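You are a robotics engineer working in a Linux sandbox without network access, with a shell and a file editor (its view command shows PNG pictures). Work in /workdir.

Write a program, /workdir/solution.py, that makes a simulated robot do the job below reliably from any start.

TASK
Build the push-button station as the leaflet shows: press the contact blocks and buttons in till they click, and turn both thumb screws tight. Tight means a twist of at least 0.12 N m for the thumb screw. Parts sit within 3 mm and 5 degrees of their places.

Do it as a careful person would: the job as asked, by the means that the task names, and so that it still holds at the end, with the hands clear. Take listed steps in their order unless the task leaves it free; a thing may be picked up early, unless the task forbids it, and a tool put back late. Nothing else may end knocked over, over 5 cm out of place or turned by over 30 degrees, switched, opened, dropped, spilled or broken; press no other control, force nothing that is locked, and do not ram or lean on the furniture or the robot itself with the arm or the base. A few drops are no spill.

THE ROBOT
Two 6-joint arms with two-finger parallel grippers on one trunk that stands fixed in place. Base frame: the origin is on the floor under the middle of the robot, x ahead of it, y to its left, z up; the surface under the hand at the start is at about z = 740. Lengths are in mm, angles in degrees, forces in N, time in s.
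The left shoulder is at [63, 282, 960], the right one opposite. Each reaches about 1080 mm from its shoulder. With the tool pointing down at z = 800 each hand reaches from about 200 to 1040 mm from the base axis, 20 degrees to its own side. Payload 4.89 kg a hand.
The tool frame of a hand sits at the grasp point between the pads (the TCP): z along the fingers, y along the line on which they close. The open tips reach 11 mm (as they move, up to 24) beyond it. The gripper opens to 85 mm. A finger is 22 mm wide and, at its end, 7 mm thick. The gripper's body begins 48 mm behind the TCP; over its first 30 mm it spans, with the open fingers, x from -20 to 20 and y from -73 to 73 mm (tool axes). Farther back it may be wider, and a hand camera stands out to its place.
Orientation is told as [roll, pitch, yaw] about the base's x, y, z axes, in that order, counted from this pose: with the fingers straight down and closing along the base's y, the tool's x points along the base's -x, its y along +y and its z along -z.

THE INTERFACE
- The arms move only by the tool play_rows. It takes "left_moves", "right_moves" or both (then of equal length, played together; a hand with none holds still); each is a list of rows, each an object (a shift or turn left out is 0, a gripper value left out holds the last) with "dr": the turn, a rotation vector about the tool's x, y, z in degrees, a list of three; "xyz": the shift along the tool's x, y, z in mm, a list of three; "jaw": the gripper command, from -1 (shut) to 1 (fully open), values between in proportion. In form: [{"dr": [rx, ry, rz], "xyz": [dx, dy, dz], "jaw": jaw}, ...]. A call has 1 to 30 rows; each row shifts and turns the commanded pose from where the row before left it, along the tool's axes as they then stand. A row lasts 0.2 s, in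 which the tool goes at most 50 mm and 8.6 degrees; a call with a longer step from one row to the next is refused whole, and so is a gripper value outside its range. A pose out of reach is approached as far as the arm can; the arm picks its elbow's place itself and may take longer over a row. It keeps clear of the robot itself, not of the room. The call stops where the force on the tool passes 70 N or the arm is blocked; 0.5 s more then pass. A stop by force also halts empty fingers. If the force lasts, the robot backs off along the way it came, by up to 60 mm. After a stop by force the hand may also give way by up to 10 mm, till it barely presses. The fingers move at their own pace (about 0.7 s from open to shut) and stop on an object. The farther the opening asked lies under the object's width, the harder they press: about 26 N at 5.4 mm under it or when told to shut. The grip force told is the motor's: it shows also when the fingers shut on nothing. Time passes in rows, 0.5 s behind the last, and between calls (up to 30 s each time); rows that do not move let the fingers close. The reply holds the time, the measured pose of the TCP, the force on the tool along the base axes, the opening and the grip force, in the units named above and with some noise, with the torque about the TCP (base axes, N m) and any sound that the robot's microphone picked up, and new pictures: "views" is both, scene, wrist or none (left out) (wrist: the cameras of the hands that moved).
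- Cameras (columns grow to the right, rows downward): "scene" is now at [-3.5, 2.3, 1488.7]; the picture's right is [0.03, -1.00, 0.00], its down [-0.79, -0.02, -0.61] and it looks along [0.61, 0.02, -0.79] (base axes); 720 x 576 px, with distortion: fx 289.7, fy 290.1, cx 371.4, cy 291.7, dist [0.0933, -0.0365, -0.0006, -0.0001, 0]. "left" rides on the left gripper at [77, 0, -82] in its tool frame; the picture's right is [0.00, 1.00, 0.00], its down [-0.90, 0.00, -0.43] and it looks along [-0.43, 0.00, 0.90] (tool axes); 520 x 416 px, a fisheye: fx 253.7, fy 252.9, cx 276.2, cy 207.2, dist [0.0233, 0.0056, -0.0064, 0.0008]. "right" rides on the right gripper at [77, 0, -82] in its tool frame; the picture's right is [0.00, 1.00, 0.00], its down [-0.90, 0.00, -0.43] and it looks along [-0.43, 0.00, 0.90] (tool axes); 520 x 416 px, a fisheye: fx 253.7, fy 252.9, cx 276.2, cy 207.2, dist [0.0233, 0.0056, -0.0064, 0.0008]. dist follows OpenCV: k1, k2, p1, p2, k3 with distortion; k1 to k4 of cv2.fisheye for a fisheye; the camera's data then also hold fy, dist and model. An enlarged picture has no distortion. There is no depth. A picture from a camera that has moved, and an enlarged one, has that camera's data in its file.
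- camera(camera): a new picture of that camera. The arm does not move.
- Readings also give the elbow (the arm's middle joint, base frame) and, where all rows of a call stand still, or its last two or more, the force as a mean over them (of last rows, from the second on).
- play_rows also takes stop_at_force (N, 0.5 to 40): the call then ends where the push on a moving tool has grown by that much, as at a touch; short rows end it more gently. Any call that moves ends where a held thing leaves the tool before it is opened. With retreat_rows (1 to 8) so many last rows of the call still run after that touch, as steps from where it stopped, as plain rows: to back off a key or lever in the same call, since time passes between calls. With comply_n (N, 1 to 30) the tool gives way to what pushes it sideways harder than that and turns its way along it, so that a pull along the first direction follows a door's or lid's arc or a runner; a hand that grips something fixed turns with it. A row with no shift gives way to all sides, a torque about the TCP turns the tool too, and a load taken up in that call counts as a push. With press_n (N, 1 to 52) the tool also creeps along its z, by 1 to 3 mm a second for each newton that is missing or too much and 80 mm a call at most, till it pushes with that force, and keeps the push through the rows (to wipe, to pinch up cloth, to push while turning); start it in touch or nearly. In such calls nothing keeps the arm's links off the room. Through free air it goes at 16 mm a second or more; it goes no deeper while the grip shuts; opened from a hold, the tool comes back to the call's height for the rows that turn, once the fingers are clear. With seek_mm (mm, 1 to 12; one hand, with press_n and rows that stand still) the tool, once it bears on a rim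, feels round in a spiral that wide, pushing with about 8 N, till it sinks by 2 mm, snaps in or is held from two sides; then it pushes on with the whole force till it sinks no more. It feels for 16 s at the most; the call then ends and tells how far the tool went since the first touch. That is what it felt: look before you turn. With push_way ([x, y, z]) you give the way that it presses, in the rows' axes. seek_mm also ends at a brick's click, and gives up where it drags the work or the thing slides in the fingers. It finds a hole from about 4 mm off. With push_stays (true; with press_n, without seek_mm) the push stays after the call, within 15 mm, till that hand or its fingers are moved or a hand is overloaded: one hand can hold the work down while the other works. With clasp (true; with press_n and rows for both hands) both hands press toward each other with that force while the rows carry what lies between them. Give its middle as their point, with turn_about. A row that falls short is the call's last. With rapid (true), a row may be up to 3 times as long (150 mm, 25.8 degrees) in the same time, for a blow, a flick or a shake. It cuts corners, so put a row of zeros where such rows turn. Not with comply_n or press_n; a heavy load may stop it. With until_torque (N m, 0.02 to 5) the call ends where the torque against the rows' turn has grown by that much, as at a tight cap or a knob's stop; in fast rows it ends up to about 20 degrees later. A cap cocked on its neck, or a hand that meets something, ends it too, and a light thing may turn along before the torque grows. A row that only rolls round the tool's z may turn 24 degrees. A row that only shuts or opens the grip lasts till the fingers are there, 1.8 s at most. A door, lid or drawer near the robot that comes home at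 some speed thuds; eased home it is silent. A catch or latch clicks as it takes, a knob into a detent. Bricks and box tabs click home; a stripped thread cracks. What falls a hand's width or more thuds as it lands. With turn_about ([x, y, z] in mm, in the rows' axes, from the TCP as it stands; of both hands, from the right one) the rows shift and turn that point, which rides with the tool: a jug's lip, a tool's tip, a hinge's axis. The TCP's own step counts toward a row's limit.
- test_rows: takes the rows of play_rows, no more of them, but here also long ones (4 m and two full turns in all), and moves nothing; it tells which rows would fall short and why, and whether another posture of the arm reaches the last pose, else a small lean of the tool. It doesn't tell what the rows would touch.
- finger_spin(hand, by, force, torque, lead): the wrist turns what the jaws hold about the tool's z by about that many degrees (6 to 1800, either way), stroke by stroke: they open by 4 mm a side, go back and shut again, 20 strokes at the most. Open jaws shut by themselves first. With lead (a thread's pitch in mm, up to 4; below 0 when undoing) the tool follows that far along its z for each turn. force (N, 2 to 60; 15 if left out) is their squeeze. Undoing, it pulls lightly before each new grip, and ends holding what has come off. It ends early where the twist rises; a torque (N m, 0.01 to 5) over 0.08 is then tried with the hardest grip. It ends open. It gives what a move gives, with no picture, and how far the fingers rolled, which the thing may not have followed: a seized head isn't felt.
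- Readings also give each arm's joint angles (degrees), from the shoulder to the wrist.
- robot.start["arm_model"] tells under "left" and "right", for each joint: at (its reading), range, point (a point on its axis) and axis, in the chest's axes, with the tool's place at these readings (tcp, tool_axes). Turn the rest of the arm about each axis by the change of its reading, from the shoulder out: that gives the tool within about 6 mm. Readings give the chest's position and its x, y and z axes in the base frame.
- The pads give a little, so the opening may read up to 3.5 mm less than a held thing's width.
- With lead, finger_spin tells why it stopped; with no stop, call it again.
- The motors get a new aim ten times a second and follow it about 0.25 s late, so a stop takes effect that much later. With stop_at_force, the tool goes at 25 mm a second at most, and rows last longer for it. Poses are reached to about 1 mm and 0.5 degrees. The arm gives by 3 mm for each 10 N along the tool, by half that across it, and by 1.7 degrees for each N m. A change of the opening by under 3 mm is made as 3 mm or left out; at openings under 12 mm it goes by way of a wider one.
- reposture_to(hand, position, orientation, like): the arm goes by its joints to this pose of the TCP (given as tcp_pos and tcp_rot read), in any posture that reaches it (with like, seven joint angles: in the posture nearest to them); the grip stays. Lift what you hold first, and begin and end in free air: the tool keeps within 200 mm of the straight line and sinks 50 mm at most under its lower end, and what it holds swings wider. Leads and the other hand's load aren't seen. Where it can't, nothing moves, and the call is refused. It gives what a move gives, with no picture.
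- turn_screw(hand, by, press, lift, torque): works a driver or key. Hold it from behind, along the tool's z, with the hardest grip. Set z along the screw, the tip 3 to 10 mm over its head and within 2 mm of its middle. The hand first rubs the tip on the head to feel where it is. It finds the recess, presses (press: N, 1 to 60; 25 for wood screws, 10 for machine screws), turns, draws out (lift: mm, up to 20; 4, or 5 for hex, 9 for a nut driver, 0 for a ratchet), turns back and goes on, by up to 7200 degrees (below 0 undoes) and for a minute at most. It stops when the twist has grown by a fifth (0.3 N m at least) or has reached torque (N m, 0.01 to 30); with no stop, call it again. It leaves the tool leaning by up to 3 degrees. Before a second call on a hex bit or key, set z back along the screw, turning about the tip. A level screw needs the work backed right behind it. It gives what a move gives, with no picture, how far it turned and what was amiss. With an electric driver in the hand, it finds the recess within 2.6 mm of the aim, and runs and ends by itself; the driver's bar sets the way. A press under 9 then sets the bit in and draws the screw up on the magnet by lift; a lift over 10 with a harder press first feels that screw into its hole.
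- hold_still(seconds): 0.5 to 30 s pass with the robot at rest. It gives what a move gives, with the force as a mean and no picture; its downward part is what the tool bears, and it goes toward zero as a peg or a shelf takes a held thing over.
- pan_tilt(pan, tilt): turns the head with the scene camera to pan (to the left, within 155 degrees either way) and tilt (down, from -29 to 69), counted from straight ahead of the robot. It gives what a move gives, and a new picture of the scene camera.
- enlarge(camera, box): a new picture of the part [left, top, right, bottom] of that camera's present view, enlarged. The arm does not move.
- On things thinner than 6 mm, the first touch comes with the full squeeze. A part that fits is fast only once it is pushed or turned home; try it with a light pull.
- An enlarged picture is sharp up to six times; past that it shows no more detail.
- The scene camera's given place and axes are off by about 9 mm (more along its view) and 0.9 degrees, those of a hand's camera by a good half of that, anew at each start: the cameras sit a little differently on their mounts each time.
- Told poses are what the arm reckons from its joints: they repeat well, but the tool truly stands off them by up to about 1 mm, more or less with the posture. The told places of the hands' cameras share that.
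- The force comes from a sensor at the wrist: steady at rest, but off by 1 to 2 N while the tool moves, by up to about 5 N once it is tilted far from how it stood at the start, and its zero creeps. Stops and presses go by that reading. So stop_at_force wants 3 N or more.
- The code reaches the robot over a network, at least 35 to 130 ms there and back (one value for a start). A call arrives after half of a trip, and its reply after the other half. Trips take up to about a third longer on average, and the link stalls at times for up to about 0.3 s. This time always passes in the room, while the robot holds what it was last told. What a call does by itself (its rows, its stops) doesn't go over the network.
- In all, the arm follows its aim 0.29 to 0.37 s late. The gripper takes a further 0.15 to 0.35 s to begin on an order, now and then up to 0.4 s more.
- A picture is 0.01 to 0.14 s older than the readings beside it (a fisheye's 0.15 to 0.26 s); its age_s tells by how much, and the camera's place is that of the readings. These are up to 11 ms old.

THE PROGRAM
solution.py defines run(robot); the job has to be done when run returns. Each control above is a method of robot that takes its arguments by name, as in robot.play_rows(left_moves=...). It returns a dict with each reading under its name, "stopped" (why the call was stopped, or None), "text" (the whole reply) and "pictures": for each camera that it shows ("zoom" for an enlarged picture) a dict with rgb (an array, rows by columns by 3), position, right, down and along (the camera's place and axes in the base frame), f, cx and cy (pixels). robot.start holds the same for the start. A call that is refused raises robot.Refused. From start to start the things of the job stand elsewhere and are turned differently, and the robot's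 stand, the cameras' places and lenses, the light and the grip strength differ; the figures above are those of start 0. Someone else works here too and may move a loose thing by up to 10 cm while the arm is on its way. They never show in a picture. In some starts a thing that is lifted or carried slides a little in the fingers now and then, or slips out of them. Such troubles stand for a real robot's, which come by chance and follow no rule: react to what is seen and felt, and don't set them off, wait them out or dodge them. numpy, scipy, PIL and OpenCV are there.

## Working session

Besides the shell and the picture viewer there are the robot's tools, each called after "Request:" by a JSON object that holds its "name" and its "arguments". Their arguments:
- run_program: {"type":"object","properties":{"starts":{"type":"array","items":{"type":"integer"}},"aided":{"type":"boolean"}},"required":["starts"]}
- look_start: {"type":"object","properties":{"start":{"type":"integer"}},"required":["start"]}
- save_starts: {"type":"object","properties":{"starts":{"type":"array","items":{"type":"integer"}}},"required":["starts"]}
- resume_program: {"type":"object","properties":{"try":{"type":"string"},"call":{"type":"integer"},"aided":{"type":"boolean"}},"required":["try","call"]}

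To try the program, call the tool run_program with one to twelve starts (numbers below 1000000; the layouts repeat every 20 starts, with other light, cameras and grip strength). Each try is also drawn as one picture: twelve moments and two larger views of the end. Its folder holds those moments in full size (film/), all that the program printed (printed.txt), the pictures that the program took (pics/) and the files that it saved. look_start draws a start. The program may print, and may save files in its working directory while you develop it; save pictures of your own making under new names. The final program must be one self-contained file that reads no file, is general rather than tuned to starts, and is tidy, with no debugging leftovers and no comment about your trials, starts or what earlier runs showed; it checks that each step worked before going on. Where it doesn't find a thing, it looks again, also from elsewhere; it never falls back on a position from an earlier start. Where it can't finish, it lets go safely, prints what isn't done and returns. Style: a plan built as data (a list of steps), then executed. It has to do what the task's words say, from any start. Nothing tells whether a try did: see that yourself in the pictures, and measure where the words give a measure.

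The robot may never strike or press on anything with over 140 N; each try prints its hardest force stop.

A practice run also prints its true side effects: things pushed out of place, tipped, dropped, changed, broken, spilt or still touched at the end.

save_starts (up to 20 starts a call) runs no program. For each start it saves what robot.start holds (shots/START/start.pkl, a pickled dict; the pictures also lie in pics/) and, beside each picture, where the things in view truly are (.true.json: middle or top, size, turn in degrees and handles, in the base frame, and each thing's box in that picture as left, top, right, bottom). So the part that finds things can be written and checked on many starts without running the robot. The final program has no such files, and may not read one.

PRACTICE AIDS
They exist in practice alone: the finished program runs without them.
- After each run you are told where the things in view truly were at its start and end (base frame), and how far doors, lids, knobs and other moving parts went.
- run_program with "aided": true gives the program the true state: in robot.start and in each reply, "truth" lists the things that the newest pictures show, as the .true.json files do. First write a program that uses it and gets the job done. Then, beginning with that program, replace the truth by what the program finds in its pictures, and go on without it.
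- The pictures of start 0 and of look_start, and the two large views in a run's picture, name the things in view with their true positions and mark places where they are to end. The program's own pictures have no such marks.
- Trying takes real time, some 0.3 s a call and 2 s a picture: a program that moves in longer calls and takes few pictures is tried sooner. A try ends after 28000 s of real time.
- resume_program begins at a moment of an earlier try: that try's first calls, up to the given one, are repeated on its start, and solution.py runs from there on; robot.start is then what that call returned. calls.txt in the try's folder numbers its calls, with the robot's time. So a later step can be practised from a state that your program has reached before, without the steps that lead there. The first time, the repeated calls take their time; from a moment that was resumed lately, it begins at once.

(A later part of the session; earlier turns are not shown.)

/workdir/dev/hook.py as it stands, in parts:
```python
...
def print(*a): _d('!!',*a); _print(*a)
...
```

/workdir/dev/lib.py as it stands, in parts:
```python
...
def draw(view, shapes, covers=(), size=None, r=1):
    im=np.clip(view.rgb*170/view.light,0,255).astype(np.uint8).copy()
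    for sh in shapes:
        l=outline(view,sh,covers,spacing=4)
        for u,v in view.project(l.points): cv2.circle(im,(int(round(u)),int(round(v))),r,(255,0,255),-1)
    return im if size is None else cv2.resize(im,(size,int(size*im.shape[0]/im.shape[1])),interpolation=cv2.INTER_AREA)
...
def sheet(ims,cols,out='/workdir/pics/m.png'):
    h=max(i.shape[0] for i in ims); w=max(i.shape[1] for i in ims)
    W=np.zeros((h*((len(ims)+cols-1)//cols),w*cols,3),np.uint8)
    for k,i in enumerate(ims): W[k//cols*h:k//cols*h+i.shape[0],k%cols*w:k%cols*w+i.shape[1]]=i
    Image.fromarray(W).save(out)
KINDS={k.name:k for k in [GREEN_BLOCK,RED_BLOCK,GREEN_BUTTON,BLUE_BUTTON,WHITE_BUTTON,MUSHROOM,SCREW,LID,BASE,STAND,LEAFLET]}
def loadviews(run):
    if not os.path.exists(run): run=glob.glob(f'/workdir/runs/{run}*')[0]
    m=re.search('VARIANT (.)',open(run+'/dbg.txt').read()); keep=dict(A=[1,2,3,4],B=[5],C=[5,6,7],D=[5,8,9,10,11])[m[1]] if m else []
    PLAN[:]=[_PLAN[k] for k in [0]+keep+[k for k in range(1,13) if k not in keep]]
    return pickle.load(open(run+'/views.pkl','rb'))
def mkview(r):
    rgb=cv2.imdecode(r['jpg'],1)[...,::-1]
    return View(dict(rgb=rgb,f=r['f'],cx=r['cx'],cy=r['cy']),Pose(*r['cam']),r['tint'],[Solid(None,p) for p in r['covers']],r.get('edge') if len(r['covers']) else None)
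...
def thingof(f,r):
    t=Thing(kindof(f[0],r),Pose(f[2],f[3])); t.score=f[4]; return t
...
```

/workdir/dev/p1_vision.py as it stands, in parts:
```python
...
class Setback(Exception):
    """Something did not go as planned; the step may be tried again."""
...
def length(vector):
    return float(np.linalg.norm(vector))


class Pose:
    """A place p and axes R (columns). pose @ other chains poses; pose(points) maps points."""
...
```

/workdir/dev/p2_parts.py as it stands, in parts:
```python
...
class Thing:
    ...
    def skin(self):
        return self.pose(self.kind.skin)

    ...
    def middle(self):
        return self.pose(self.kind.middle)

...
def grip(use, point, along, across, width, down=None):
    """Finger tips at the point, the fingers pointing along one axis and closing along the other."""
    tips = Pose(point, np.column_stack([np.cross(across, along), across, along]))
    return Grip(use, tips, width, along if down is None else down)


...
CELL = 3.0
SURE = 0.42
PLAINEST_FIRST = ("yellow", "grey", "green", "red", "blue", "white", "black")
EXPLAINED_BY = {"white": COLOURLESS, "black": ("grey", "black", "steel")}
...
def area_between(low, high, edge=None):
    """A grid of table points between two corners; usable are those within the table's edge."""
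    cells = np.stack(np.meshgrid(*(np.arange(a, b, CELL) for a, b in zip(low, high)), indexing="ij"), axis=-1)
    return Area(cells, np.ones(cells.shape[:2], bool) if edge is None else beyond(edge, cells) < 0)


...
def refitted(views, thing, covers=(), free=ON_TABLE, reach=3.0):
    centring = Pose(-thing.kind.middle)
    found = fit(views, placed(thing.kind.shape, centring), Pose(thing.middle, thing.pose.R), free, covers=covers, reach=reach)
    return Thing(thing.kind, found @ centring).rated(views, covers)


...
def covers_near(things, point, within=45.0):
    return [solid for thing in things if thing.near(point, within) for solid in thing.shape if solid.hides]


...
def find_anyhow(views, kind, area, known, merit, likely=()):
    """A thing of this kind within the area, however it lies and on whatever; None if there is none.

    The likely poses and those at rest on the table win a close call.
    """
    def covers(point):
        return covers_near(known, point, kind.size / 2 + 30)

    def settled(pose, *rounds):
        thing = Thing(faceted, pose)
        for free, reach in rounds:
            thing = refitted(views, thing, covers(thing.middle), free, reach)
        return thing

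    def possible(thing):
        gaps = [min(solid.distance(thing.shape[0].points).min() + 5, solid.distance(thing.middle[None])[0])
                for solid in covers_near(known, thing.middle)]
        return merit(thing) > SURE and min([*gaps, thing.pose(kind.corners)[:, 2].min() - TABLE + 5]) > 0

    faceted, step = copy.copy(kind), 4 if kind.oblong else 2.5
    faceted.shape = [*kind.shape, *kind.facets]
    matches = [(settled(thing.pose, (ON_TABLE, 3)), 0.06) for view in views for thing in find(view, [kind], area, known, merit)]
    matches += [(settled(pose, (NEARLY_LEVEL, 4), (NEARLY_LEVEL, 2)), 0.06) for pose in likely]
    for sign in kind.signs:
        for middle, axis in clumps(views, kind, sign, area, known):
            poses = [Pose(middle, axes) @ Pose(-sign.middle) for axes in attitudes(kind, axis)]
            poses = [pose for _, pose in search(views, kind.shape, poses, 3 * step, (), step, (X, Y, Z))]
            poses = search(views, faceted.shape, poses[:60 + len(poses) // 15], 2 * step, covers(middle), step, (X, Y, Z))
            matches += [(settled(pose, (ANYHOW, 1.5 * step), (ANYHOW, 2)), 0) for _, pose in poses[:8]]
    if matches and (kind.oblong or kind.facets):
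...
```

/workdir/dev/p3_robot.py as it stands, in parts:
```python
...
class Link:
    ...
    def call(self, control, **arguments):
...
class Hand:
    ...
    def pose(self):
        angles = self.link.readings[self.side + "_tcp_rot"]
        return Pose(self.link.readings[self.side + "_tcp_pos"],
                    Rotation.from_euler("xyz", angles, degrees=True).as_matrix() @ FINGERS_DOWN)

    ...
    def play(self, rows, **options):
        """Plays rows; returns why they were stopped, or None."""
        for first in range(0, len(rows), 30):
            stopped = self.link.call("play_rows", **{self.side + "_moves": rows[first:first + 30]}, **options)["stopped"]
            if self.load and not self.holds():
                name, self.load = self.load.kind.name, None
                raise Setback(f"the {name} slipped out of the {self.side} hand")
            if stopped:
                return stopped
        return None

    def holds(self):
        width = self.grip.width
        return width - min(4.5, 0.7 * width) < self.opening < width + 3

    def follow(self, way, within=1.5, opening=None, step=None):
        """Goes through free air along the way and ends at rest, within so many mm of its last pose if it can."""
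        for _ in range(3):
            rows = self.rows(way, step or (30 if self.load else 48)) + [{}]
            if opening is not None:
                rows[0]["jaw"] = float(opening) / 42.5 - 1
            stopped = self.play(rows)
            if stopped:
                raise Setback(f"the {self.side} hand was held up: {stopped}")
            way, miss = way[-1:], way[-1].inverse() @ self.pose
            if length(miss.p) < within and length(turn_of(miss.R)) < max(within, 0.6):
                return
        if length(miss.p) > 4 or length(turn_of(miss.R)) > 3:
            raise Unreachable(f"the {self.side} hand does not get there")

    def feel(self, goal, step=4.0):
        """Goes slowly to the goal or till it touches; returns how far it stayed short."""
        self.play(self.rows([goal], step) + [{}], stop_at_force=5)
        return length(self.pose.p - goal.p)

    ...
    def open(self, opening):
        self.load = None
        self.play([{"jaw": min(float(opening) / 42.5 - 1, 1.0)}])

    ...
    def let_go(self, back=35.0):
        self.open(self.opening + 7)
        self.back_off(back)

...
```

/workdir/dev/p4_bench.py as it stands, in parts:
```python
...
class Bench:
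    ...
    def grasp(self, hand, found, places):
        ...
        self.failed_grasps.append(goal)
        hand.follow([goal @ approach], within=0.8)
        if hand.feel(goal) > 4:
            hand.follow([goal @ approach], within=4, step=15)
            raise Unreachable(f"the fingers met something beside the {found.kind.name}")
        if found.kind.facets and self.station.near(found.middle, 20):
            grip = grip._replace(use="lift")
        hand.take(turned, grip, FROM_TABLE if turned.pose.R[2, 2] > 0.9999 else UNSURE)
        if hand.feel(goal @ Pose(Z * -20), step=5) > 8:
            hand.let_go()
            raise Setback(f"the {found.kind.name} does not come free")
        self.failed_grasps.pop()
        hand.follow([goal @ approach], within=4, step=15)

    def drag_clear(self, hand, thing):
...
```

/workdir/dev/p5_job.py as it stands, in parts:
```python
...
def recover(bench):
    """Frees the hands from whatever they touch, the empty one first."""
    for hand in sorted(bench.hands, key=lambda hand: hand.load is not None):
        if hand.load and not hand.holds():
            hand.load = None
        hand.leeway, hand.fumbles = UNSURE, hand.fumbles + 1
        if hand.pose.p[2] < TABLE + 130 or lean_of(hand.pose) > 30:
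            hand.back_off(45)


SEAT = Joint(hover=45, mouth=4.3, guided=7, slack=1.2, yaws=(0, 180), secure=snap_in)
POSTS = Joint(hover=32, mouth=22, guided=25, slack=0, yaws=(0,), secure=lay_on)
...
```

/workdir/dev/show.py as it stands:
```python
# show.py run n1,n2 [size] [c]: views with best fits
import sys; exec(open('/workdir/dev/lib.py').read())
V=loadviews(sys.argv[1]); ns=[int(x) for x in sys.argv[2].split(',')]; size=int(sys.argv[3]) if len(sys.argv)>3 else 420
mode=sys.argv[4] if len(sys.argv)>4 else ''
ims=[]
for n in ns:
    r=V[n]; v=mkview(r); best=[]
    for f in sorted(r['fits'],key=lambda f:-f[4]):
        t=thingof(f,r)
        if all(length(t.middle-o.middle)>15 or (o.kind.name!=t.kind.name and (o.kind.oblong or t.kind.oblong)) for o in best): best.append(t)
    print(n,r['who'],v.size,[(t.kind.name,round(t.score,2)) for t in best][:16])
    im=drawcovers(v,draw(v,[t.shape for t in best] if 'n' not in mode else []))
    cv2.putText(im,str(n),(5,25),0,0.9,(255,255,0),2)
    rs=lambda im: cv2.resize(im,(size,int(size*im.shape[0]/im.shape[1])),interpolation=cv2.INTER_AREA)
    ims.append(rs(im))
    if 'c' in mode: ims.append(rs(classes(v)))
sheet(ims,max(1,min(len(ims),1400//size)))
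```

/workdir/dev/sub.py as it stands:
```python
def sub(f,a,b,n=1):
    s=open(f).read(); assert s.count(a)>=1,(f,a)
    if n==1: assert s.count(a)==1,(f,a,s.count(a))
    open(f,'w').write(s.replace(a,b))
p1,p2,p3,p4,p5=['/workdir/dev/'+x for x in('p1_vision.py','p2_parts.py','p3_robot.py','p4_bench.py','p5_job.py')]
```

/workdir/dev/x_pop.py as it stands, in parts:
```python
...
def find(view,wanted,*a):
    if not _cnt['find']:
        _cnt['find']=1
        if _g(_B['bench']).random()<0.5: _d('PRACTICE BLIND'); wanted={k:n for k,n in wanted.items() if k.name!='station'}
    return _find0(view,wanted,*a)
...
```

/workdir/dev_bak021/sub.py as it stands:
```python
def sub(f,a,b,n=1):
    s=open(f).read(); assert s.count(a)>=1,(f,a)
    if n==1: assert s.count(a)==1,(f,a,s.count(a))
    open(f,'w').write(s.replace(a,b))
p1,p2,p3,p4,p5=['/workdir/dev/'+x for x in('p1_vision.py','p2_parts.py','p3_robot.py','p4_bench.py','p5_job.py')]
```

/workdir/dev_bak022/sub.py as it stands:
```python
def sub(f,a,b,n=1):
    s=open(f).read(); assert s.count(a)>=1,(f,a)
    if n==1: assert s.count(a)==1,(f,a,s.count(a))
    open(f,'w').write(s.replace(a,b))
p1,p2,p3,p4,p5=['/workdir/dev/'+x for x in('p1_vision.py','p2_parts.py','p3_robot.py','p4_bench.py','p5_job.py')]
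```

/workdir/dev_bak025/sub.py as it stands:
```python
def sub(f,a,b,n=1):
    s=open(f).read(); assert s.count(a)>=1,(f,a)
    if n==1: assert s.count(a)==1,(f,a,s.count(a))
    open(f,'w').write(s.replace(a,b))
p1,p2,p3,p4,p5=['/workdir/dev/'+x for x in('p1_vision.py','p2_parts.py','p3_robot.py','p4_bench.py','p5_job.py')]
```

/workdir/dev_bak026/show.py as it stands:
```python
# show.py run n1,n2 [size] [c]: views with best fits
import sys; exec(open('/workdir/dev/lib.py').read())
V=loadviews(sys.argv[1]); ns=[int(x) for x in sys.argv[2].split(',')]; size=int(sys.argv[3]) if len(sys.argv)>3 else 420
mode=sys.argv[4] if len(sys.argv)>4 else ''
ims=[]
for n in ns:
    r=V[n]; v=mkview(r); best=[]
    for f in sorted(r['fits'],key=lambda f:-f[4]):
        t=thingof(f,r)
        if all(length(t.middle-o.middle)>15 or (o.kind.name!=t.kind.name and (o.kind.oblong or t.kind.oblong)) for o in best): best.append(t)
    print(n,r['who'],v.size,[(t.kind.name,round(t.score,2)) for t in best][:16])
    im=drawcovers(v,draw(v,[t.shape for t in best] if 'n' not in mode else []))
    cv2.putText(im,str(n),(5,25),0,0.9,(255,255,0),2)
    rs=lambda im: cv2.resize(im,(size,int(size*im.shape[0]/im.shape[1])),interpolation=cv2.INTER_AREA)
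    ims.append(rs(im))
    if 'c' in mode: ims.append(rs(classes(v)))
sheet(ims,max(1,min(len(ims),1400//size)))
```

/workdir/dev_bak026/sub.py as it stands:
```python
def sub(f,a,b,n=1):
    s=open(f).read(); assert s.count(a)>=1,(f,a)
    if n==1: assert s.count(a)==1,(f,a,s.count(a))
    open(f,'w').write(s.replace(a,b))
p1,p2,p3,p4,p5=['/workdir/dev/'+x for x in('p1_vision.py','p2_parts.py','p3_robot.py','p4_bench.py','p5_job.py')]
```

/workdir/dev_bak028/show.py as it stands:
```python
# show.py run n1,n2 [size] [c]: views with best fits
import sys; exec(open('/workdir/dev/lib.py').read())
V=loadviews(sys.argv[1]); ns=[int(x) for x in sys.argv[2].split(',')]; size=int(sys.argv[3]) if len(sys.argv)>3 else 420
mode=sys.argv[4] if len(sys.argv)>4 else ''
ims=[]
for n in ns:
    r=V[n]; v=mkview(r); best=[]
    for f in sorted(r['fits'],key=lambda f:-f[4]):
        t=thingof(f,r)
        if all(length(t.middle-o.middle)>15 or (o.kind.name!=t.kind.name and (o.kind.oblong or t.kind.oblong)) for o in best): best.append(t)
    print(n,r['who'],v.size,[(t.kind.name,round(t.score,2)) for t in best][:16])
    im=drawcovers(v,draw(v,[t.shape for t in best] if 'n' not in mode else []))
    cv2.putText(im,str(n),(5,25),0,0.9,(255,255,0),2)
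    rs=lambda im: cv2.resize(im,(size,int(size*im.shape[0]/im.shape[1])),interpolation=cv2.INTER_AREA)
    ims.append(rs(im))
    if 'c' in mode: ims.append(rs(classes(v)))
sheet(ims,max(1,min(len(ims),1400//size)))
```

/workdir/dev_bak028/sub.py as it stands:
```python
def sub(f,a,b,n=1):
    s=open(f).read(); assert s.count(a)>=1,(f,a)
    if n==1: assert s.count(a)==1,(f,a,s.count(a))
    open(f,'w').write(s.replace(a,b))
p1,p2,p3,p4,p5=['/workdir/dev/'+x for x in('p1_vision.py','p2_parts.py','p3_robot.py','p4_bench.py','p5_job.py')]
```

```bash
cd /workdir; awk '/PRACTICE SHIFT/{f=1} f{print; n++} n>22{exit}' runs/034_start5/dbg.txt | cut -c1-200; tail -8 runs/034_start5/dbg.txt | cut -c1-200
```

```text
187 v17 PRACTICE SHIFT
192 v18 check_load right  -> None mid[0.3, -0.1, 25.7] pitch-0.3 s0.72 err[-0.3, -0.6, -1.7] truetilt 6 vs 0 
201 v18    play_rows {'stopped': 'stopped in row 16 (right hand): touch'}
201 v18 feel  -> 2.97 [-0.4  0.7  2.9] 
205 v18 set_down  right -> None  
205 v18 !! second green contact block: the station is not where it was seen
210 v19 survey  -> None <green block t180 [627.6, -87.4, 755.5] y88.9 s0.96> <station t0 [458.3, 10.3, 751.0] y-88.0 s0.93> clutter 410  (4.0s)
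232 v22 sight_station  -> [458.8, 11.1, 739.6]/[0.0, 0.0, -88.3] s0.91/0.44/0.46/0.46/0.45 (4.0s)
232 v22 locate  left green block [458.3, 10.3, 751.0] 150 [[457.6, 31.3, 744.0]/[0.0, 0.0, -88.0]] -> None  (5.5s)
262 v25 locate  right green block [627.6, -87.4, 755.5] 48.50 -> <green block t4 [630.3, -86.7, 754.9] y89.8 s0.89> true contact block err[1.2, 0.2, 2.4] tilt 0 (13.3s)
283 v26 feel  -> 0.58 [ 0.2 -0.4 -0.3] 
284 v26 take  -> None right green block fit14 14.4 mid[0.5, 0.0, 24.6] pitch-0.3 lean4 
286 v26 feel  -> 0.61 [-0.1  0.4 -0.4] 
291 v27 check_load right  -> None mid[0.5, 0.1, 25.1] pitch0.2 s0.74 err[0.5, 0.7, -2.2] truetilt 5 vs 0 
291 v27 sight_station  -> [459.0, 10.0, 740.1]/[0.0, 0.0, -88.0] s0.87/0.28/0.40/0.56/0.52 (1.0s)
295 v27 feel  -> 0.85 [0.7 0.2 0.5] 
300 v27    play_rows {'stopped': 'stopped in row 3 (right hand): touch'}
300 v27 feel  -> 9.48 [ 0.2 -0.3  9.5] 
300 v27 !! second green contact block: the green block did not go in
303 v28 check_load right  -> None mid[0.4, 0.2, 25.2] pitch0.1 s0.69 err[0.8, 0.6, -2.3] truetilt 5 vs 0 
303 v28 sight_station  -> [459.0, 10.2, 740.1]/[0.0, 0.0, -87.9] s0.87/0.27/0.40/0.55/0.50 (1.3s)
307 v28 feel  -> 0.45 [ 0.   0.3 -0.3] 
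312 v28    play_rows {'stopped': 'stopped in row 3 (right hand): touch'}
700 v64 survey  -> None <green block t90 [641.4, -85.0, 756.0] y119.7 s1.00> <station t0 [460.1, 10.2, 751.0] y-88.1 s0.00> clutter 410  (1.2s)
719 v67 sight_station  -> [460.0, 10.0, 739.7]/[0.0, 0.0, -88.1] s0.89/0.42/0.45/0.44/0.45 (5.3s)
719 v67 locate  left green block [460.1, 10.2, 751.0] 150 [[459.4, 31.2, 744.0]/[0.0, 0.0, -88.1]] -> None  (7.1s)
748 v70 locate  right green block [641.4, -85.0, 756.0] 48.50 -> None  (10.0s)
748 v70 !! second green contact block: the green block is not where it was seen
748 v70 carry_out  second green contact block -> False  (173.2s)
762 v70 carry_out  taking the hands away -> True  
762 v70 !! Not done: second green contact block, third green contact block, red contact block, check of the first green contact block, check of the second green contact block, check of the third green
```

```bash
cd /workdir; grep -E "calibrate|correct|check_load|take|measure|locate.*48.5|!!|DROP|feel  -> [5-9]" runs/034_start5/dbg.txt | sed -E 's/ +-> None//; s/green block/gb/g; s/contact block//g' | cut -c1-210; grep -h calibrate runs/034_start{3,9}/dbg.txt | cut -c1-230
```

```text
39 v3 calibrate  left <lid t0 [603.5, 56.8, 753.0] y-112.9 s0.81> -> <lid t0 [583.9, 50.8, 753.0] y-112.7 s0.00> [68.9, -1.8, -63.2]/[-20.3, -20.2, 88.4] (3.5s)
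64 v6 calibrate  right <station t0 [475.4, 16.8, 751.0] y-88.2 s0.96> -> <station t0 [458.7, 10.1, 751.0] y-88.0 s0.00> [72.6, -2.1, -76.3]/[-20.1, -19.8, 88.4] (4.7s)
69 v7 correct [11.0, 0.8, -8.8]/[-0.9, -0.3, -0.2] 
80 v10 measure  left <gb t90 [355.1, 72.4, 747.0] y83.5 s0.91> -> <gb t90 [355.6, 73.1, 747.0] y82.6 s0.95>  
91 v11 take left gb pass32 32.1 mid[0.2, 0.0, 19.0] pitch-90.1 lean0 
101 v12 check_load left mid[-0.2, 0.1, 19.4] pitch-91.1 s0.72 err[-0.3, -0.2, 0.9] truetilt 45 vs 46 
112 v12 take right gb fit14 14.1 mid[-0.2, 0.0, 24.8] pitch0.2 lean46 
124 v13 check_load right mid[-0.3, -0.1, 24.6] pitch0.0 s0.79 err[0.0, 0.4, -0.0] truetilt 0 vs 0 
149 v15 measure  left <gb t90 [370.2, 146.3, 747.0] y-65.1 s0.87> -> <gb t90 [370.6, 146.3, 747.0] y-65.5 s0.97>  
159 v16 take left gb pass32 32.1 mid[-0.2, 0.0, 19.9] pitch-90.0 lean0 
169 v17 check_load left mid[-2.4, -0.0, 22.6] pitch-81.2 s0.77 err[-1.7, -0.1, 2.1] truetilt 45 vs 36 
179 v17 take right gb fit14 15.3 mid[0.2, 0.0, 25.1] pitch-0.2 lean37 
192 v18 check_load right mid[0.3, -0.1, 25.7] pitch-0.3 s0.72 err[-0.3, -0.6, -1.7] truetilt 6 vs 0 
205 v18 !! second green : the station is not where it was seen
262 v25 locate  right gb [627.6, -87.4, 755.5] 48.50 -> <gb t4 [630.3, -86.7, 754.9] y89.8 s0.89> true  err[1.2, 0.2, 2.4] tilt 0 (13.3s)
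284 v26 take right gb fit14 14.4 mid[0.5, 0.0, 24.6] pitch-0.3 lean4 
291 v27 check_load right mid[0.5, 0.1, 25.1] pitch0.2 s0.74 err[0.5, 0.7, -2.2] truetilt 5 vs 0 
300 v27 feel  -> 9.48 [ 0.2 -0.3  9.5] 
300 v27 !! second green : the gb did not go in
303 v28 check_load right mid[0.4, 0.2, 25.2] pitch0.1 s0.69 err[0.8, 0.6, -2.3] truetilt 5 vs 0 
312 v28 feel  -> 9.38 [ 0.1 -0.1  9.4] 
312 v28 !! second green : the gb did not go in
314 v29 check_load right mid[0.4, 0.2, 25.3] pitch-0.0 s0.74 err[0.3, 0.2, -1.8] truetilt 4 vs 0 
321 v29 feel  -> 8.92 [-0.3  0.3  8.9] 
329 v29 !! second green : the gb did not go in
363 v33 locate  right gb [568.5, -210.0, 755.5] 48.50 -> <gb t6 [571.4, -208.7, 755.2] y88.6 s0.87> true  err[0.4, 1.1, 2.7] tilt 0 (12.1s)
386 v34 take right gb fit14 14.4 mid[-1.1, 0.0, 24.9] pitch0.0 lean6 
393 v35 check_load right mid[-0.9, 0.1, 24.9] pitch-1.5 s0.67 err[0.6, 0.7, -3.1] truetilt 6 vs 1 
402 v35 feel  -> 9.59 [-0.3 -0.1  9.6] 
402 v35 !! second green : the gb did not go in
405 v36 check_load right mid[-0.7, 0.3, 25.4] pitch-3.9 s0.70 err[0.9, 0.6, -1.8] truetilt 4 vs 2 
414 v36 feel  -> 9.68 [-0.1  0.2  9.7] 
414 v36 !! second green : the gb did not go in
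417 v37 check_load right mid[-0.7, 0.2, 25.5] pitch-4.3 s0.71 err[1.5, 0.3, -1.9] truetilt 4 vs 0 
425 v37 feel  -> 9.54 [-0.3 -0.1  9.5] 
425 v37 !! second green : the gb did not go in
430 v37 DROP at [400.4, 310.9, 1278.9] [519.1, -63.6, 817.8]
430 v37 !! second green : the gb slipped out of the right hand
485 v44 locate  left gb [468.3, 7.2, 764.0] 48.50 -> <gb t108 [468.0, 7.2, 763.8] y-2.9 s0.66> true  err[-0.3, 0.5, 0.4] tilt 108 (33.4s)
523 v45 take left gb lift14 14.4 mid[13.0, -0.0, 30.3] pitch89.9 lean20 
563 v49 locate  right gb [641.4, -85.0, 756.0] 48.50  (10.8s)
563 v49 !! second green : the gb is not where it was seen
621 v56 locate  right gb [641.4, -85.0, 756.0] 48.50  (11.0s)
621 v56 !! second green : the gb is not where it was seen
680 v63 locate  right gb [641.4, -85.0, 756.0] 48.50  (15.5s)
680 v63 !! second green : the gb is not where it was seen
748 v70 locate  right gb [641.4, -85.0, 756.0] 48.50  (10.0s)
748 v70 !! second green : the gb is not where it was seen
762 v70 !! Not done: second green , third green , red , check of the first green , check of the second green , check of the third green , check of the red , lid, check under the lid, check of the first green , 
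39 v3 calibrate  left <station t0 [583.6, -57.6, 751.0] y-174.5 s0.85> -> <station t0 [591.9, -59.3, 751.0] y-174.4 s0.00> [78.1, -1.7, -76.3]/[-20.4, -19.5, 88.6] (5.1s)
62 v6 calibrate  right <lid t0 [631.5, -259.5, 753.0] y164.1 s0.72> -> <lid t0 [642.1, -261.4, 753.0] y164.4 s0.00> [77.2, -4.0, -83.5]/[-20.6, -20.7, 88.3] (3.0s)
37 v3 calibrate  left <lid t0 [632.8, 100.8, 753.0] y78.1 s0.67> -> <lid t0 [628.4, 98.0, 753.0] y78.1 s0.00> [80.6, 2.4, -88.1]/[-19.9, -19.9, 88.4] (2.9s)
60 v6 calibrate  right <station t0 [443.6, -15.0, 751.0] y-79.2 s0.87> -> <station t0 [439.0, -16.1, 751.0] y-80.0 s0.00> [79.0, 1.7, -70.1]/[-20.3, -20.2, 88.2] (4.3s)
```

```bash
cd /workdir; cat > dev/t13.py <<'E'
exec(open('/workdir/dev/lib.py').read())
V=pickle.load(open('/workdir/runs/034_start5/views.pkl','rb'))
ims=[]
for n in (23,24,25,47,48,49):
    r=V[n]; v=mkview(r); fs=sorted([f for f in r['fits'] if f[1]==3 and 'block' in f[0]],key=lambda f:-f[4])
    f1=sorted([f for f in r['fits'] if f[1]==1 and 'block' in f[0]],key=lambda f:-f[4])
    d=lambda f:(round(np.degrees(np.arccos(np.clip(f[3][2,2],-1,1)))),thingof(f,r).middle.round(1).tolist(),round(f[4],2))
    print(n,'single',[d(f) for f in f1[:2]])
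    if n in(25,49): print('  three',[d(f) for f in fs[:12]])
    ims.append(draw(v,[thingof(fs[0],r).shape] if fs else [],size=400))
sheet(ims,3)
E
python3 dev/t13.py
```

```text
23 single [(0, [630.0, -87.3, 752.5], 0.97), (0, [630.0, -87.3, 752.5], 0.97)]
24 single [(0, [629.4, -87.0, 752.5], 0.97), (0, [629.4, -87.0, 752.5], 0.97)]
25 single [(0, [629.6, -87.9, 752.5], 0.88), (180, [629.7, -87.6, 755.5], 0.85)]
  three [(4, [630.3, -86.7, 754.9], 0.89), (4, [630.2, -86.7, 754.9], 0.6), (4, [630.3, -86.7, 754.9], 0.6), (4, [630.3, -86.7, 754.9], 0.6), (176, [630.2, -86.8, 755.8], 0.54), (176, [630.2, -86.8, 755.8], 0.54), (176, [630.2, -86.7, 755.7], 0.54), (176, [630.2, -86.8, 756.0], 0.53), (7, [629.9, -88.7, 755.1], 0.53), (0, [629.6, -87.1, 752.5], 0.52), (0, [629.6, -87.1, 752.5], 0.52), (0, [629.6, -87.1, 752.5], 0.52)]
47 single [(90, [642.3, -85.3, 756.0], 0.89), (90, [642.3, -85.3, 756.0], 0.89)]
48 single [(90, [641.3, -84.9, 756.0], 0.82), (90, [641.4, -84.8, 756.0], 0.76)]
49 single [(90, [641.8, -85.7, 756.0], 0.81), (90, [641.8, -85.7, 756.0], 0.81)]
  three [(87, [643.4, -87.1, 758.8], 0.41), (92, [643.0, -85.4, 758.8], 0.4), (89, [643.0, -87.4, 758.5], 0.4), (95, [641.6, -87.6, 759.6], 0.4), (90, [642.3, -86.7, 758.8], 0.4), (90, [641.6, -85.4, 758.6], 0.4), (90, [642.8, -87.5, 758.6], 0.4), (90, [642.7, -87.5, 758.6], 0.4), (90, [641.5, -85.4, 758.6], 0.4), (90, [642.7, -87.5, 758.7], 0.4), (90, [642.6, -85.9, 758.7], 0.4), (91, [643.0, -86.3, 758.8], 0.38)]
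```

View /workdir/pics/m.png

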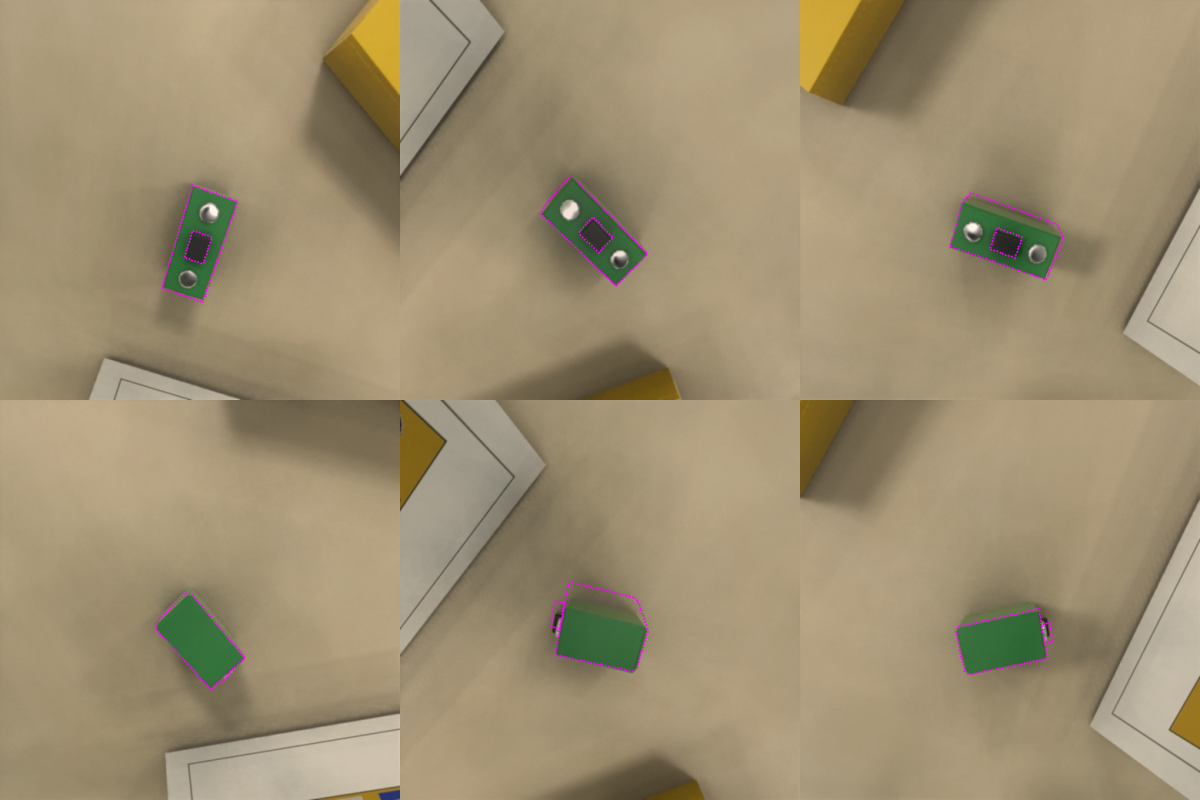

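```bash
cd /workdir; cat > /tmp/e7.py <<'E'
exec(open('/workdir/dev/sub.py').read())
sub(p2,'''    The likely poses and those at rest on the table win a close call.
''','''    A clear match at rest on the table, away from other things, is taken at once. Other matches at rest and
    the likely poses win a close call.
''')
sub(p2,'''    faceted, step = copy.copy(kind), 4 if kind.oblong else 2.5
''','''    resting = [refitted(views, thing, covers(thing.middle)) for view in views for thing in find(view, [kind], area, known, merit)]
    best = max(resting, key=Thing.support, default=None)
    if best and merit(best) > CLEAR and not covers_near(known, best.middle, kind.size / 2 + 15):
        return best
    faceted, step = copy.copy(kind), 4 if kind.oblong else 2.5
''')
sub(p2,'''0.06) for view in views for thing in find(view, [kind], area, known, merit)]''','''0.06) for thing in resting]''')
sub(p2,'SURE = 0.42\n','SURE, CLEAR = 0.42, 0.68\n')
sub(p5,"mouth=4.3, guided=7,","mouth=4.3, guided=11,")
E
python3 /tmp/e7.py; cat > dev/t14.py <<'E'
# replays the close locate calls of runs: best at-rest match against the truth
exec(open('/workdir/dev/lib.py').read())
import sys
def merit(t): return t.score*min(t.seen/45,1)
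for d in sorted(sum([glob.glob(f'/workdir/runs/{a}*') for a in sys.argv[2:]],[]))[int(sys.argv[1])::2]:
    V=loadviews(d) if 'VARIANT E' not in open(d+'/dbg.txt').read() else pickle.load(open(d+'/views.pkl','rb')); last=None
    for l in open(d+'/dbg.txt'):
        m=re.match(r'\d+ v(\d+) locate  \w+ ([a-z ]+) \[(\S+), (\S+), \S+\] (\d+\.\d+) ->',l)
        if not m or m[2]=='station': continue
        n=int(m[1]); kind=KINDS[m[2]]; p=np.array([float(m[3]),float(m[4])]); rad=float(m[5]); r=V[n]
        if not r['truth']: continue
        known=[thingof(f,r) for f in r['things']]; vs=[mkview(V[k]) for k in (n-2,n-1,n)]
        cov=lambda q:covers_near(known,q,kind.size/2+30)
        R=[refitted(vs,t,cov(t.middle)) for v in vs for t in find(v,[kind],area_between(p-rad,p+rad,r['edge']),known,merit)]
        b=max(R,key=Thing.support,default=None)
        if not b or covers_near(known,b.middle,kind.size/2+15): continue
        c=b.pose((kind.skin.min(axis=0)+kind.skin.max(axis=0))/2); u=min(r['truth'],key=lambda u:length(np.array(u['centre'])-c))
        tl=np.degrees(np.arccos(np.clip(b.pose.R[2,2],-1,1))); e=length(c-u['centre'])
        print('ok ' if e<3.5 and abs(tl-u['tilt'])<6 else 'BAD',f'{merit(b):.2f}',d[-11:],n,kind.name,round(tl),u['tilt'],round(e,1),flush=True)
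E
(timeout 560 python3 dev/t14.py 0 034 032 025 > /tmp/a.txt 2>&1 &) ; timeout 560 python3 dev/t14.py 1 034 032 025 > /tmp/b.txt 2>&1; sleep 5; cat /tmp/a.txt /tmp/b.txt | grep -c ^ok; cat /tmp/a.txt /tmp/b.txt | grep -v ^ok; cat /tmp/a.txt /tmp/b.txt | grep ^ok | sort -k2 -n | head -12
```

```text
171
BAD 0.65 025_start11 22 green button 73 90 1.2
BAD 0.46 025_start14 30 green button 73 104 0.9
BAD 0.63 025_start14 51 blue button 73 90 1.2
BAD 0.69 025_start14 78 white button 73 90 1.4
BAD 0.64 034_start13 35 blue button 73 90 1.2
BAD 0.68 /034_start2 52 white button 73 90 0.9
BAD 0.83 /034_start8 46 thumb screw 0 0 4.0
BAD 0.26 025_start13 56 thumb screw 180 0 81.8
BAD 0.26 025_start13 141 thumb screw 90 0 248.9
BAD 0.29 025_start13 166 thumb screw 90 90 229.1
BAD 0.50 /025_start4 30 green button 73 90 1.1
BAD 0.61 /025_start4 44 green button 73 90 0.1
BAD 0.60 /025_start4 62 blue button 73 90 0.7
BAD 0.22 /025_start9 70 thumb screw 90 0 122.5
BAD 0.26 /025_start9 84 thumb screw 90 0 179.7
BAD 0.23 /025_start9 112 thumb screw 90 0 182.4
BAD 0.15 /025_start9 119 thumb screw 90 0 163.7
BAD 0.16 /025_start9 126 thumb screw 90 0 186.9
BAD 0.46 034_start11 194 thumb screw 90 0 13.6
BAD 0.82 034_start15 162 green block 180 26 3.3
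ok  0.67 034_start17 80 red block 90 90 0.9
ok  0.69 /034_start3 70 red block 90 90 1.1
ok  0.72 /032_start0 79 red block 180 180 1.5
ok  0.73 025_start14 182 mushroom button 180 180 0.6
ok  0.73 025_start14 64 white button 73 73 0.6
ok  0.74 025_start14 196 mushroom button 180 180 0.5
ok  0.74 025_start14 220 mushroom button 73 73 0.3
ok  0.74 032_start14 57 red block 0 0 0.7
ok  0.75 /034_start2 35 blue button 0 0 0.5
ok  0.75 /034_start5 49 green block 90 90 0.9
ok  0.75 025_start14 100 mushroom button 180 180 0.4
ok  0.75 025_start14 153 mushroom button 180 180 0.5
```

```bash
cd /workdir; awk '/v29 !!/{f=1} f{print; n++} n>40{exit}' runs/034_start10/dbg.txt | sed -E 's/ +-> None//; s/green block/gb/g; s/contact block//g' | cut -c1-190 | grep -vE "^[0-9]+ v[0-9]+ feel  -> [01]\."; grep -E "sight_station|PRACTICE" runs/034_start10/dbg.txt | sed -E 's/sight_station +-> //; s/ s0.*//' | awk '{print $2,$3,$4,$5,$6,$7}' | uniq -f1 | head -30 | cut -c1-60
```

```text
380 v29 !! first green : the gb slipped out of the right hand
386 v30 survey <station t0 [392.7, -7.6, 751.0] y-101.4 s0.00> clutter 430 MISSING ['gb'] 
405 v33 sight_station  -> [391.4, -6.3, 740.2]/[-0.0, -0.0, -100.9] s0.80/0.36/0.33/0.44/0.44 (3.2s)
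405 v33 locate  left gb [392.7, -7.6, 751.0] 150 [[405.1, 54.2, 744.0]/[-0.0, -0.0, -101.4]]  (4.6s)
415 v34 sight_station  -> [392.3, -6.1, 740.1]/[-0.0, -0.0, -100.9] s0.63/0.24/0.29/0.57/0.29 (1.2s)
423 v35 sight_station  -> [391.1, -7.0, 740.1]/[-0.0, -0.0, -100.8] s0.64/0.21/0.22/0.53/0.23 (1.1s)
426 v35 DROP at [403.1, 55.7, 825.9] [401.9, -311.2, 1279.6]
426 v35    play_rows {'stopped': 'stopped in row 1 (right hand): the held thing left the tool'}
426 v35 !! first green : the left hand was held up: stopped in row 1 (right hand): the held thing left the tool; the commanded pose is now the measured one
434 v36 survey <gb t90 [405.2, -457.5, 747.0] y90.7 s0.78> <station t0 [391.1, -7.0, 751.0] y-100.8 s0.00> clutter 405  
453 v39 sight_station  -> [391.5, -6.7, 740.4]/[-0.0, -0.0, -100.9] s0.84/0.38/0.36/0.45/0.47 (3.3s)
453 v39 locate  left gb [391.1, -7.0, 751.0] 150 [[402.9, 54.8, 744.0]/[-0.0, -0.0, -100.8]]  (4.9s)
476 v42 locate  left gb [439.0, 268.0, 747.0] 48.50 -> <gb t90 [440.1, 270.8, 749.5] y-150.6 s0.92> true  err[0.8, 0.0, 2.5] tilt 90 (11.1s)
499 v43 take left gb pass32 32.0 mid[-0.2, 0.0, 20.6] pitch90.2 lean3 
509 v44 check_load left mid[-0.7, 0.0, 21.6] pitch90.0 s0.81 err[-0.7, -0.7, -2.1] truetilt 45 vs 45 
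519 v44 take right gb fit14 14.4 mid[0.1, 0.0, 25.3] pitch0.0 lean45 
532 v45 check_load right mid[0.2, 0.0, 25.3] pitch-0.1 s0.73 err[0.1, -0.4, 0.1] truetilt 0 vs 0 
532 v45 sight_station  -> [391.0, -6.8, 739.9]/[-0.0, -0.0, -101.5] s0.91/0.25/0.28/0.61/0.69 
542 v45    play_rows {'stopped': 'stopped in row 6 (right hand): touch'}
542 v45 feel  -> 3.05 [-0.5 -0.   3. ] 
545 v45    play_rows {'heard': 'snap'}
545 v45 press right 19 [403.6  54.8 781.3] 
548 v45 FITTED gb  [-0.6, 0.1, 0.0] tilt 0
548 v45 carry_out  first green  -> True  (165.7s)
552 v46 survey <station t0 [391.0, -6.8, 751.0] y-101.5 s0.00> clutter 355  
559 v47 measure  right <gb t90 [405.2, -457.5, 747.0] y90.7 s0.78> -> <gb t90 [403.6, -459.4, 747.0] y89.7 s0.97>  
570 v48 take right gb pass32 32.0 mid[0.3, 0.0, 18.3] pitch-90.3 lean0 
579 v49 check_load right mid[0.1, -0.0, 18.4] pitch-91.6 s0.79 err[-0.7, 0.3, 0.3] truetilt 45 vs 47 
590 v49 take left gb fit14 14.0 mid[0.4, 0.0, 24.9] pitch-0.2 lean47 
604 v49 PRACTICE DROP gb [ 39. -15.   0.]
607 v49 !! second green : the gb slipped out of the left hand
613 v50 survey <gb t90 [398.5, -41.2, 747.0] y-27.0 s0.52> clutter 370  (1.1s)
630 v53 sight_station  -> [391.3, -6.4, 740.1]/[-0.0, -0.0, -100.9] s0.80/0.35/0.37/0.40/0.34 (5.9s)
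630 v53 locate  left gb [391.0, -6.8, 751.0] 150 [[395.2, 13.7, 744.0]/[-0.0, -0.0, -101.5]] -> <gb t98 [389.0, -40.6, 757.2] y-165.5 s0.63> true  err[0.5, 0.1, 1.0] tilt 97 (45.8s)
v12 PRACTICE DROP green block [19.
v16 [351.1, -22.6, 740.3]/[0.0, 0.0, -87.0]
v19 [351.6, -22.6, 740.6]/[0.0, 0.0, -87.0]
v24 [392.4, -7.6, 740.0]/[-0.0, -0.0, -101.5]
v27 [392.7, -7.6, 740.6]/[-0.0, -0.0, -101.4]
v33 [391.4, -6.3, 740.2]/[-0.0, -0.0, -100.9]
v34 [392.3, -6.1, 740.1]/[-0.0, -0.0, -100.9]
v35 [391.1, -7.0, 740.1]/[-0.0, -0.0, -100.8]
v39 [391.5, -6.7, 740.4]/[-0.0, -0.0, -100.9]
v45 [391.0, -6.8, 739.9]/[-0.0, -0.0, -101.5]
v49 PRACTICE DROP green block [
v53 [391.3, -6.4, 740.1]/[-0.0, -0.0, -100.9]
v56 [391.1, -6.9, 740.2]/[-0.0, -0.0, -101.5]
v64 [391.9, -6.1, 740.0]/[-0.0, -0.0, -100.9]
v68 PRACTICE DROP green block [15.
v72 [391.6, -7.1, 739.7]/[-0.0, -0.0, -101.6]
v75 [391.8, -7.0, 739.9]/[-0.0, -0.0, -101.6]
v83 [392.2, -6.2, 739.9]/[-0.0, -0.0, -100.9]
v87 PRACTICE DROP red block [-47.
v91 [389.1, -7.9, 739.8]/[-0.0, -0.0, -101.6]
v92 [389.5, -8.0, 739.7]/[-0.0, -0.0, -101.5]
v93 [389.1, -7.7, 739.8]/[-0.0, -0.0, -101.6]
v94 [389.6, -8.0, 739.7]/[-0.0, -0.0, -101.6]
v97 [389.5, -7.5, 740.2]/[-0.0, -0.0, -101.1]
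v143 [389.1, -8.0, 739.8]/[-0.0, -0.0, -101.6]
v144 [389.3, -8.1, 739.7]/[-0.0, -0.0, -101.5]
v145 [389.0, -7.7, 739.8]/[-0.0, -0.0, -101.7]
v146 [389.3, -8.1, 739.8]/[-0.0, -0.0, -101.5]
v149 [389.3, -7.5, 740.4]/[-0.0, -0.0, -100.9]
v195 [388.9, -7.8, 739.8]/[-0.0, -0.0, -101.6]
```

```bash
cd /workdir; sed -i 's/SURE, CLEAR = 0.42, 0.68/SURE, CLEAR = 0.42, 0.72/' dev/p2_parts.py; awk '/v12 !!/{f=1} f{print} /v29 !!/{exit}' runs/034_start10/dbg.txt | sed -E 's/ +-> None//; s/green block/gb/g; s/contact block//g' | cut -c1-220; python3 dev/show.py 034_start10 17,18,19,20,25,26,27,28 300 >/dev/null
```

```text
120 v12 !! first green : the gb slipped out of the right hand
126 v13 survey <gb t90 [348.8, 51.7, 747.0] y1.3 s0.46> clutter 420  (1.0s)
146 v16 sight_station  -> [351.1, -22.6, 740.3]/[0.0, 0.0, -87.0] s0.84/0.39/0.38/0.45/0.50 (3.9s)
146 v16 locate  left gb [351.3, -22.7, 751.0] 150 [[347.9, 40.3, 744.0]/[0.0, 0.0, -86.9]] -> <gb t92 [344.3, 51.9, 757.3] y173.6 s0.51> true  err[-0.2, 0.0, 1.3] tilt 93 (31.1s)
192 v19 sight_station  -> [351.6, -22.6, 740.6]/[0.0, 0.0, -87.0] s0.83/0.38/0.38/0.55/0.58 (2.5s)
192 v19 locate  left gb [344.3, 51.9, 757.3] 48.50 -> <gb t93 [344.6, 52.3, 759.3] y173.1 s0.78> true  err[0.1, 0.4, 3.2] tilt 93 (32.7s)
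229 v20 feel  -> 0.61 [ 0.1  0.5 -0.3] 
231 v20 take left gb lift27 24.4 mid[-0.7, 1.5, 25.5] pitch-89.9 lean20 
232 v20    play_rows {'stopped': 'stopped in row 5 (left hand): touch'}
232 v20 feel  -> 2.53 [-0.2 -0.5 -2.5] 
237 v20 DROP at [448.9, 66.2, 799.5] [399.7, -309.7, 1279.4]
237 v20    play_rows {'stopped': 'stopped in row 8 (left hand): the held thing left the tool'}
237 v20 !! first green : the gb slipped out of the left hand
243 v21 survey <station t0 [392.3, -7.8, 751.0] y-101.7 s0.84> clutter 400 MISSING ['gb'] (3.6s)
264 v24 sight_station  -> [392.4, -7.6, 740.0]/[-0.0, -0.0, -101.5] s0.81/0.36/0.36/0.42/0.47 (3.4s)
264 v24 locate  left gb [392.3, -7.8, 751.0] 150 [[405.1, 53.8, 744.0]/[-0.0, -0.0, -101.7]] -> <gb t39 [386.9, 50.1, 761.7] y158.8 s0.71> true  err[0.1, 0.7, -0.2] tilt 40 (30.7s)
311 v27 sight_station  -> [392.7, -7.6, 740.6]/[-0.0, -0.0, -101.4] s0.74/0.30/0.26/0.55/0.53 (2.3s)
311 v27 locate  left gb [386.9, 50.1, 761.7] 48.50 -> <gb t39 [387.2, 50.0, 764.2] y158.4 s0.83> true  err[0.4, 0.6, 2.3] tilt 40 (33.1s)
350 v28    play_rows {'stopped': 'stopped in row 10 (left hand): touch'}
350 v28 feel  -> 11.14 [ 6.4 -0.5  9.1] 
366 v29 feel  -> 0.49 [ 0.  -0.1  0.5] 
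367 v29 take right gb lift14 10.8 mid[-0.3, 0.0, 31.1] pitch-0.2 lean39 
369 v29 feel  -> 3.54 [-0.9 -1.1 -3.2] 
380 v29    play_rows {'stopped': 'stopped in row 15 (right hand): touch'}
380 v29 !! first green : the gb slipped out of the right hand
```

View /workdir/pics/m.png

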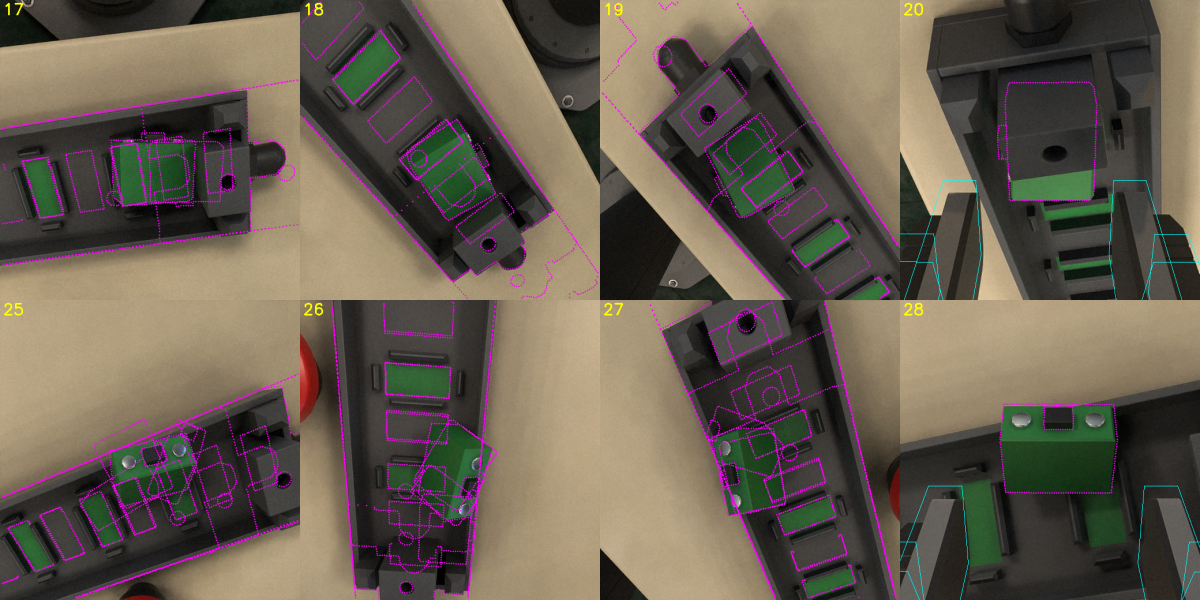

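```bash
cd /workdir; cat > /tmp/e8.py <<'E'
exec(open('/workdir/dev/sub.py').read())
sub(p3,'''            if self.load and not self.holds():
                name, self.load = self.load.kind.name, None
                raise Setback(f"the {name} slipped out of the {self.side} hand")
''','''            mishap = self.mishap()
            if mishap:
                raise Setback(mishap)
''')
sub(p3,'''    def follow(self''','''    def mishap(self):
        """Tells if the load is no longer held as it was taken. What is still between the fingers can only be laid down."""
        if not self.load or self.holds():
            return None
        name = self.load.kind.name
        if self.opening > 1.5:
            self.grip = self.grip._replace(use="lift", width=self.opening)
            return f"the {name} is slipping in the {self.side} hand"
        self.load = None
        return f"the {name} slipped out of the {self.side} hand"

    def follow(self''')
sub(p5,'''        if hand.load and not hand.holds():
            hand.load = None
''','''        hand.mishap()
''')
sub(p4,'''        if hand.feel(goal @ Pose(Z * -20), step=5) > 8:
            hand.let_go()
            raise Setback(f"the {found.kind.name} does not come free")
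        self.failed_grasps.pop()
        hand.follow([goal @ approach], within=4, step=15)
''','''        if hand.feel(goal @ approach, step=5) > 6:
            hand.feel(goal)
            hand.let_go()
            raise Setback(f"the {found.kind.name} does not come free")
        self.failed_grasps.pop()
''')
E
python3 /tmp/e8.py; grep -h -A2 " take " runs/02[3-7]_*/dbg.txt runs/03[2-4]_*/dbg.txt | grep -A1 -E "take.*(pass|fit|lift)" | grep -c "touch"; grep -h -A1 " take " runs/027_*/dbg.txt | grep "feel" | awk '{print int($5)}' | sort -n | uniq -c;  grep -h -B1 "slipped out" runs/02[3-7]_*/dbg.txt | grep -v "^--" | grep -v slipped | sed -E 's/^[0-9]+ v[0-9]+ +//; s/row [0-9]+/row/; s/(left|right) hand/hand/' | cut -c1-70 | sed -E 's/PRACTICE DROP.*/PD/; s/(take|feel|press|check_load|sight_station|misfit).*/\1/' | sort | uniq -c | sort -rn | head
```

```text
53
    127 0
      9 1
    166 PD
     22 play_rows {'stopped': 'stopped in row (hand): the held thing left the 
      2 play_rows {'heard': 'thud'}
      1 play_rows {'stopped': 'stopped in row (hand): touch'}
      1 play_rows {'heard': 'thud, thud'}
```

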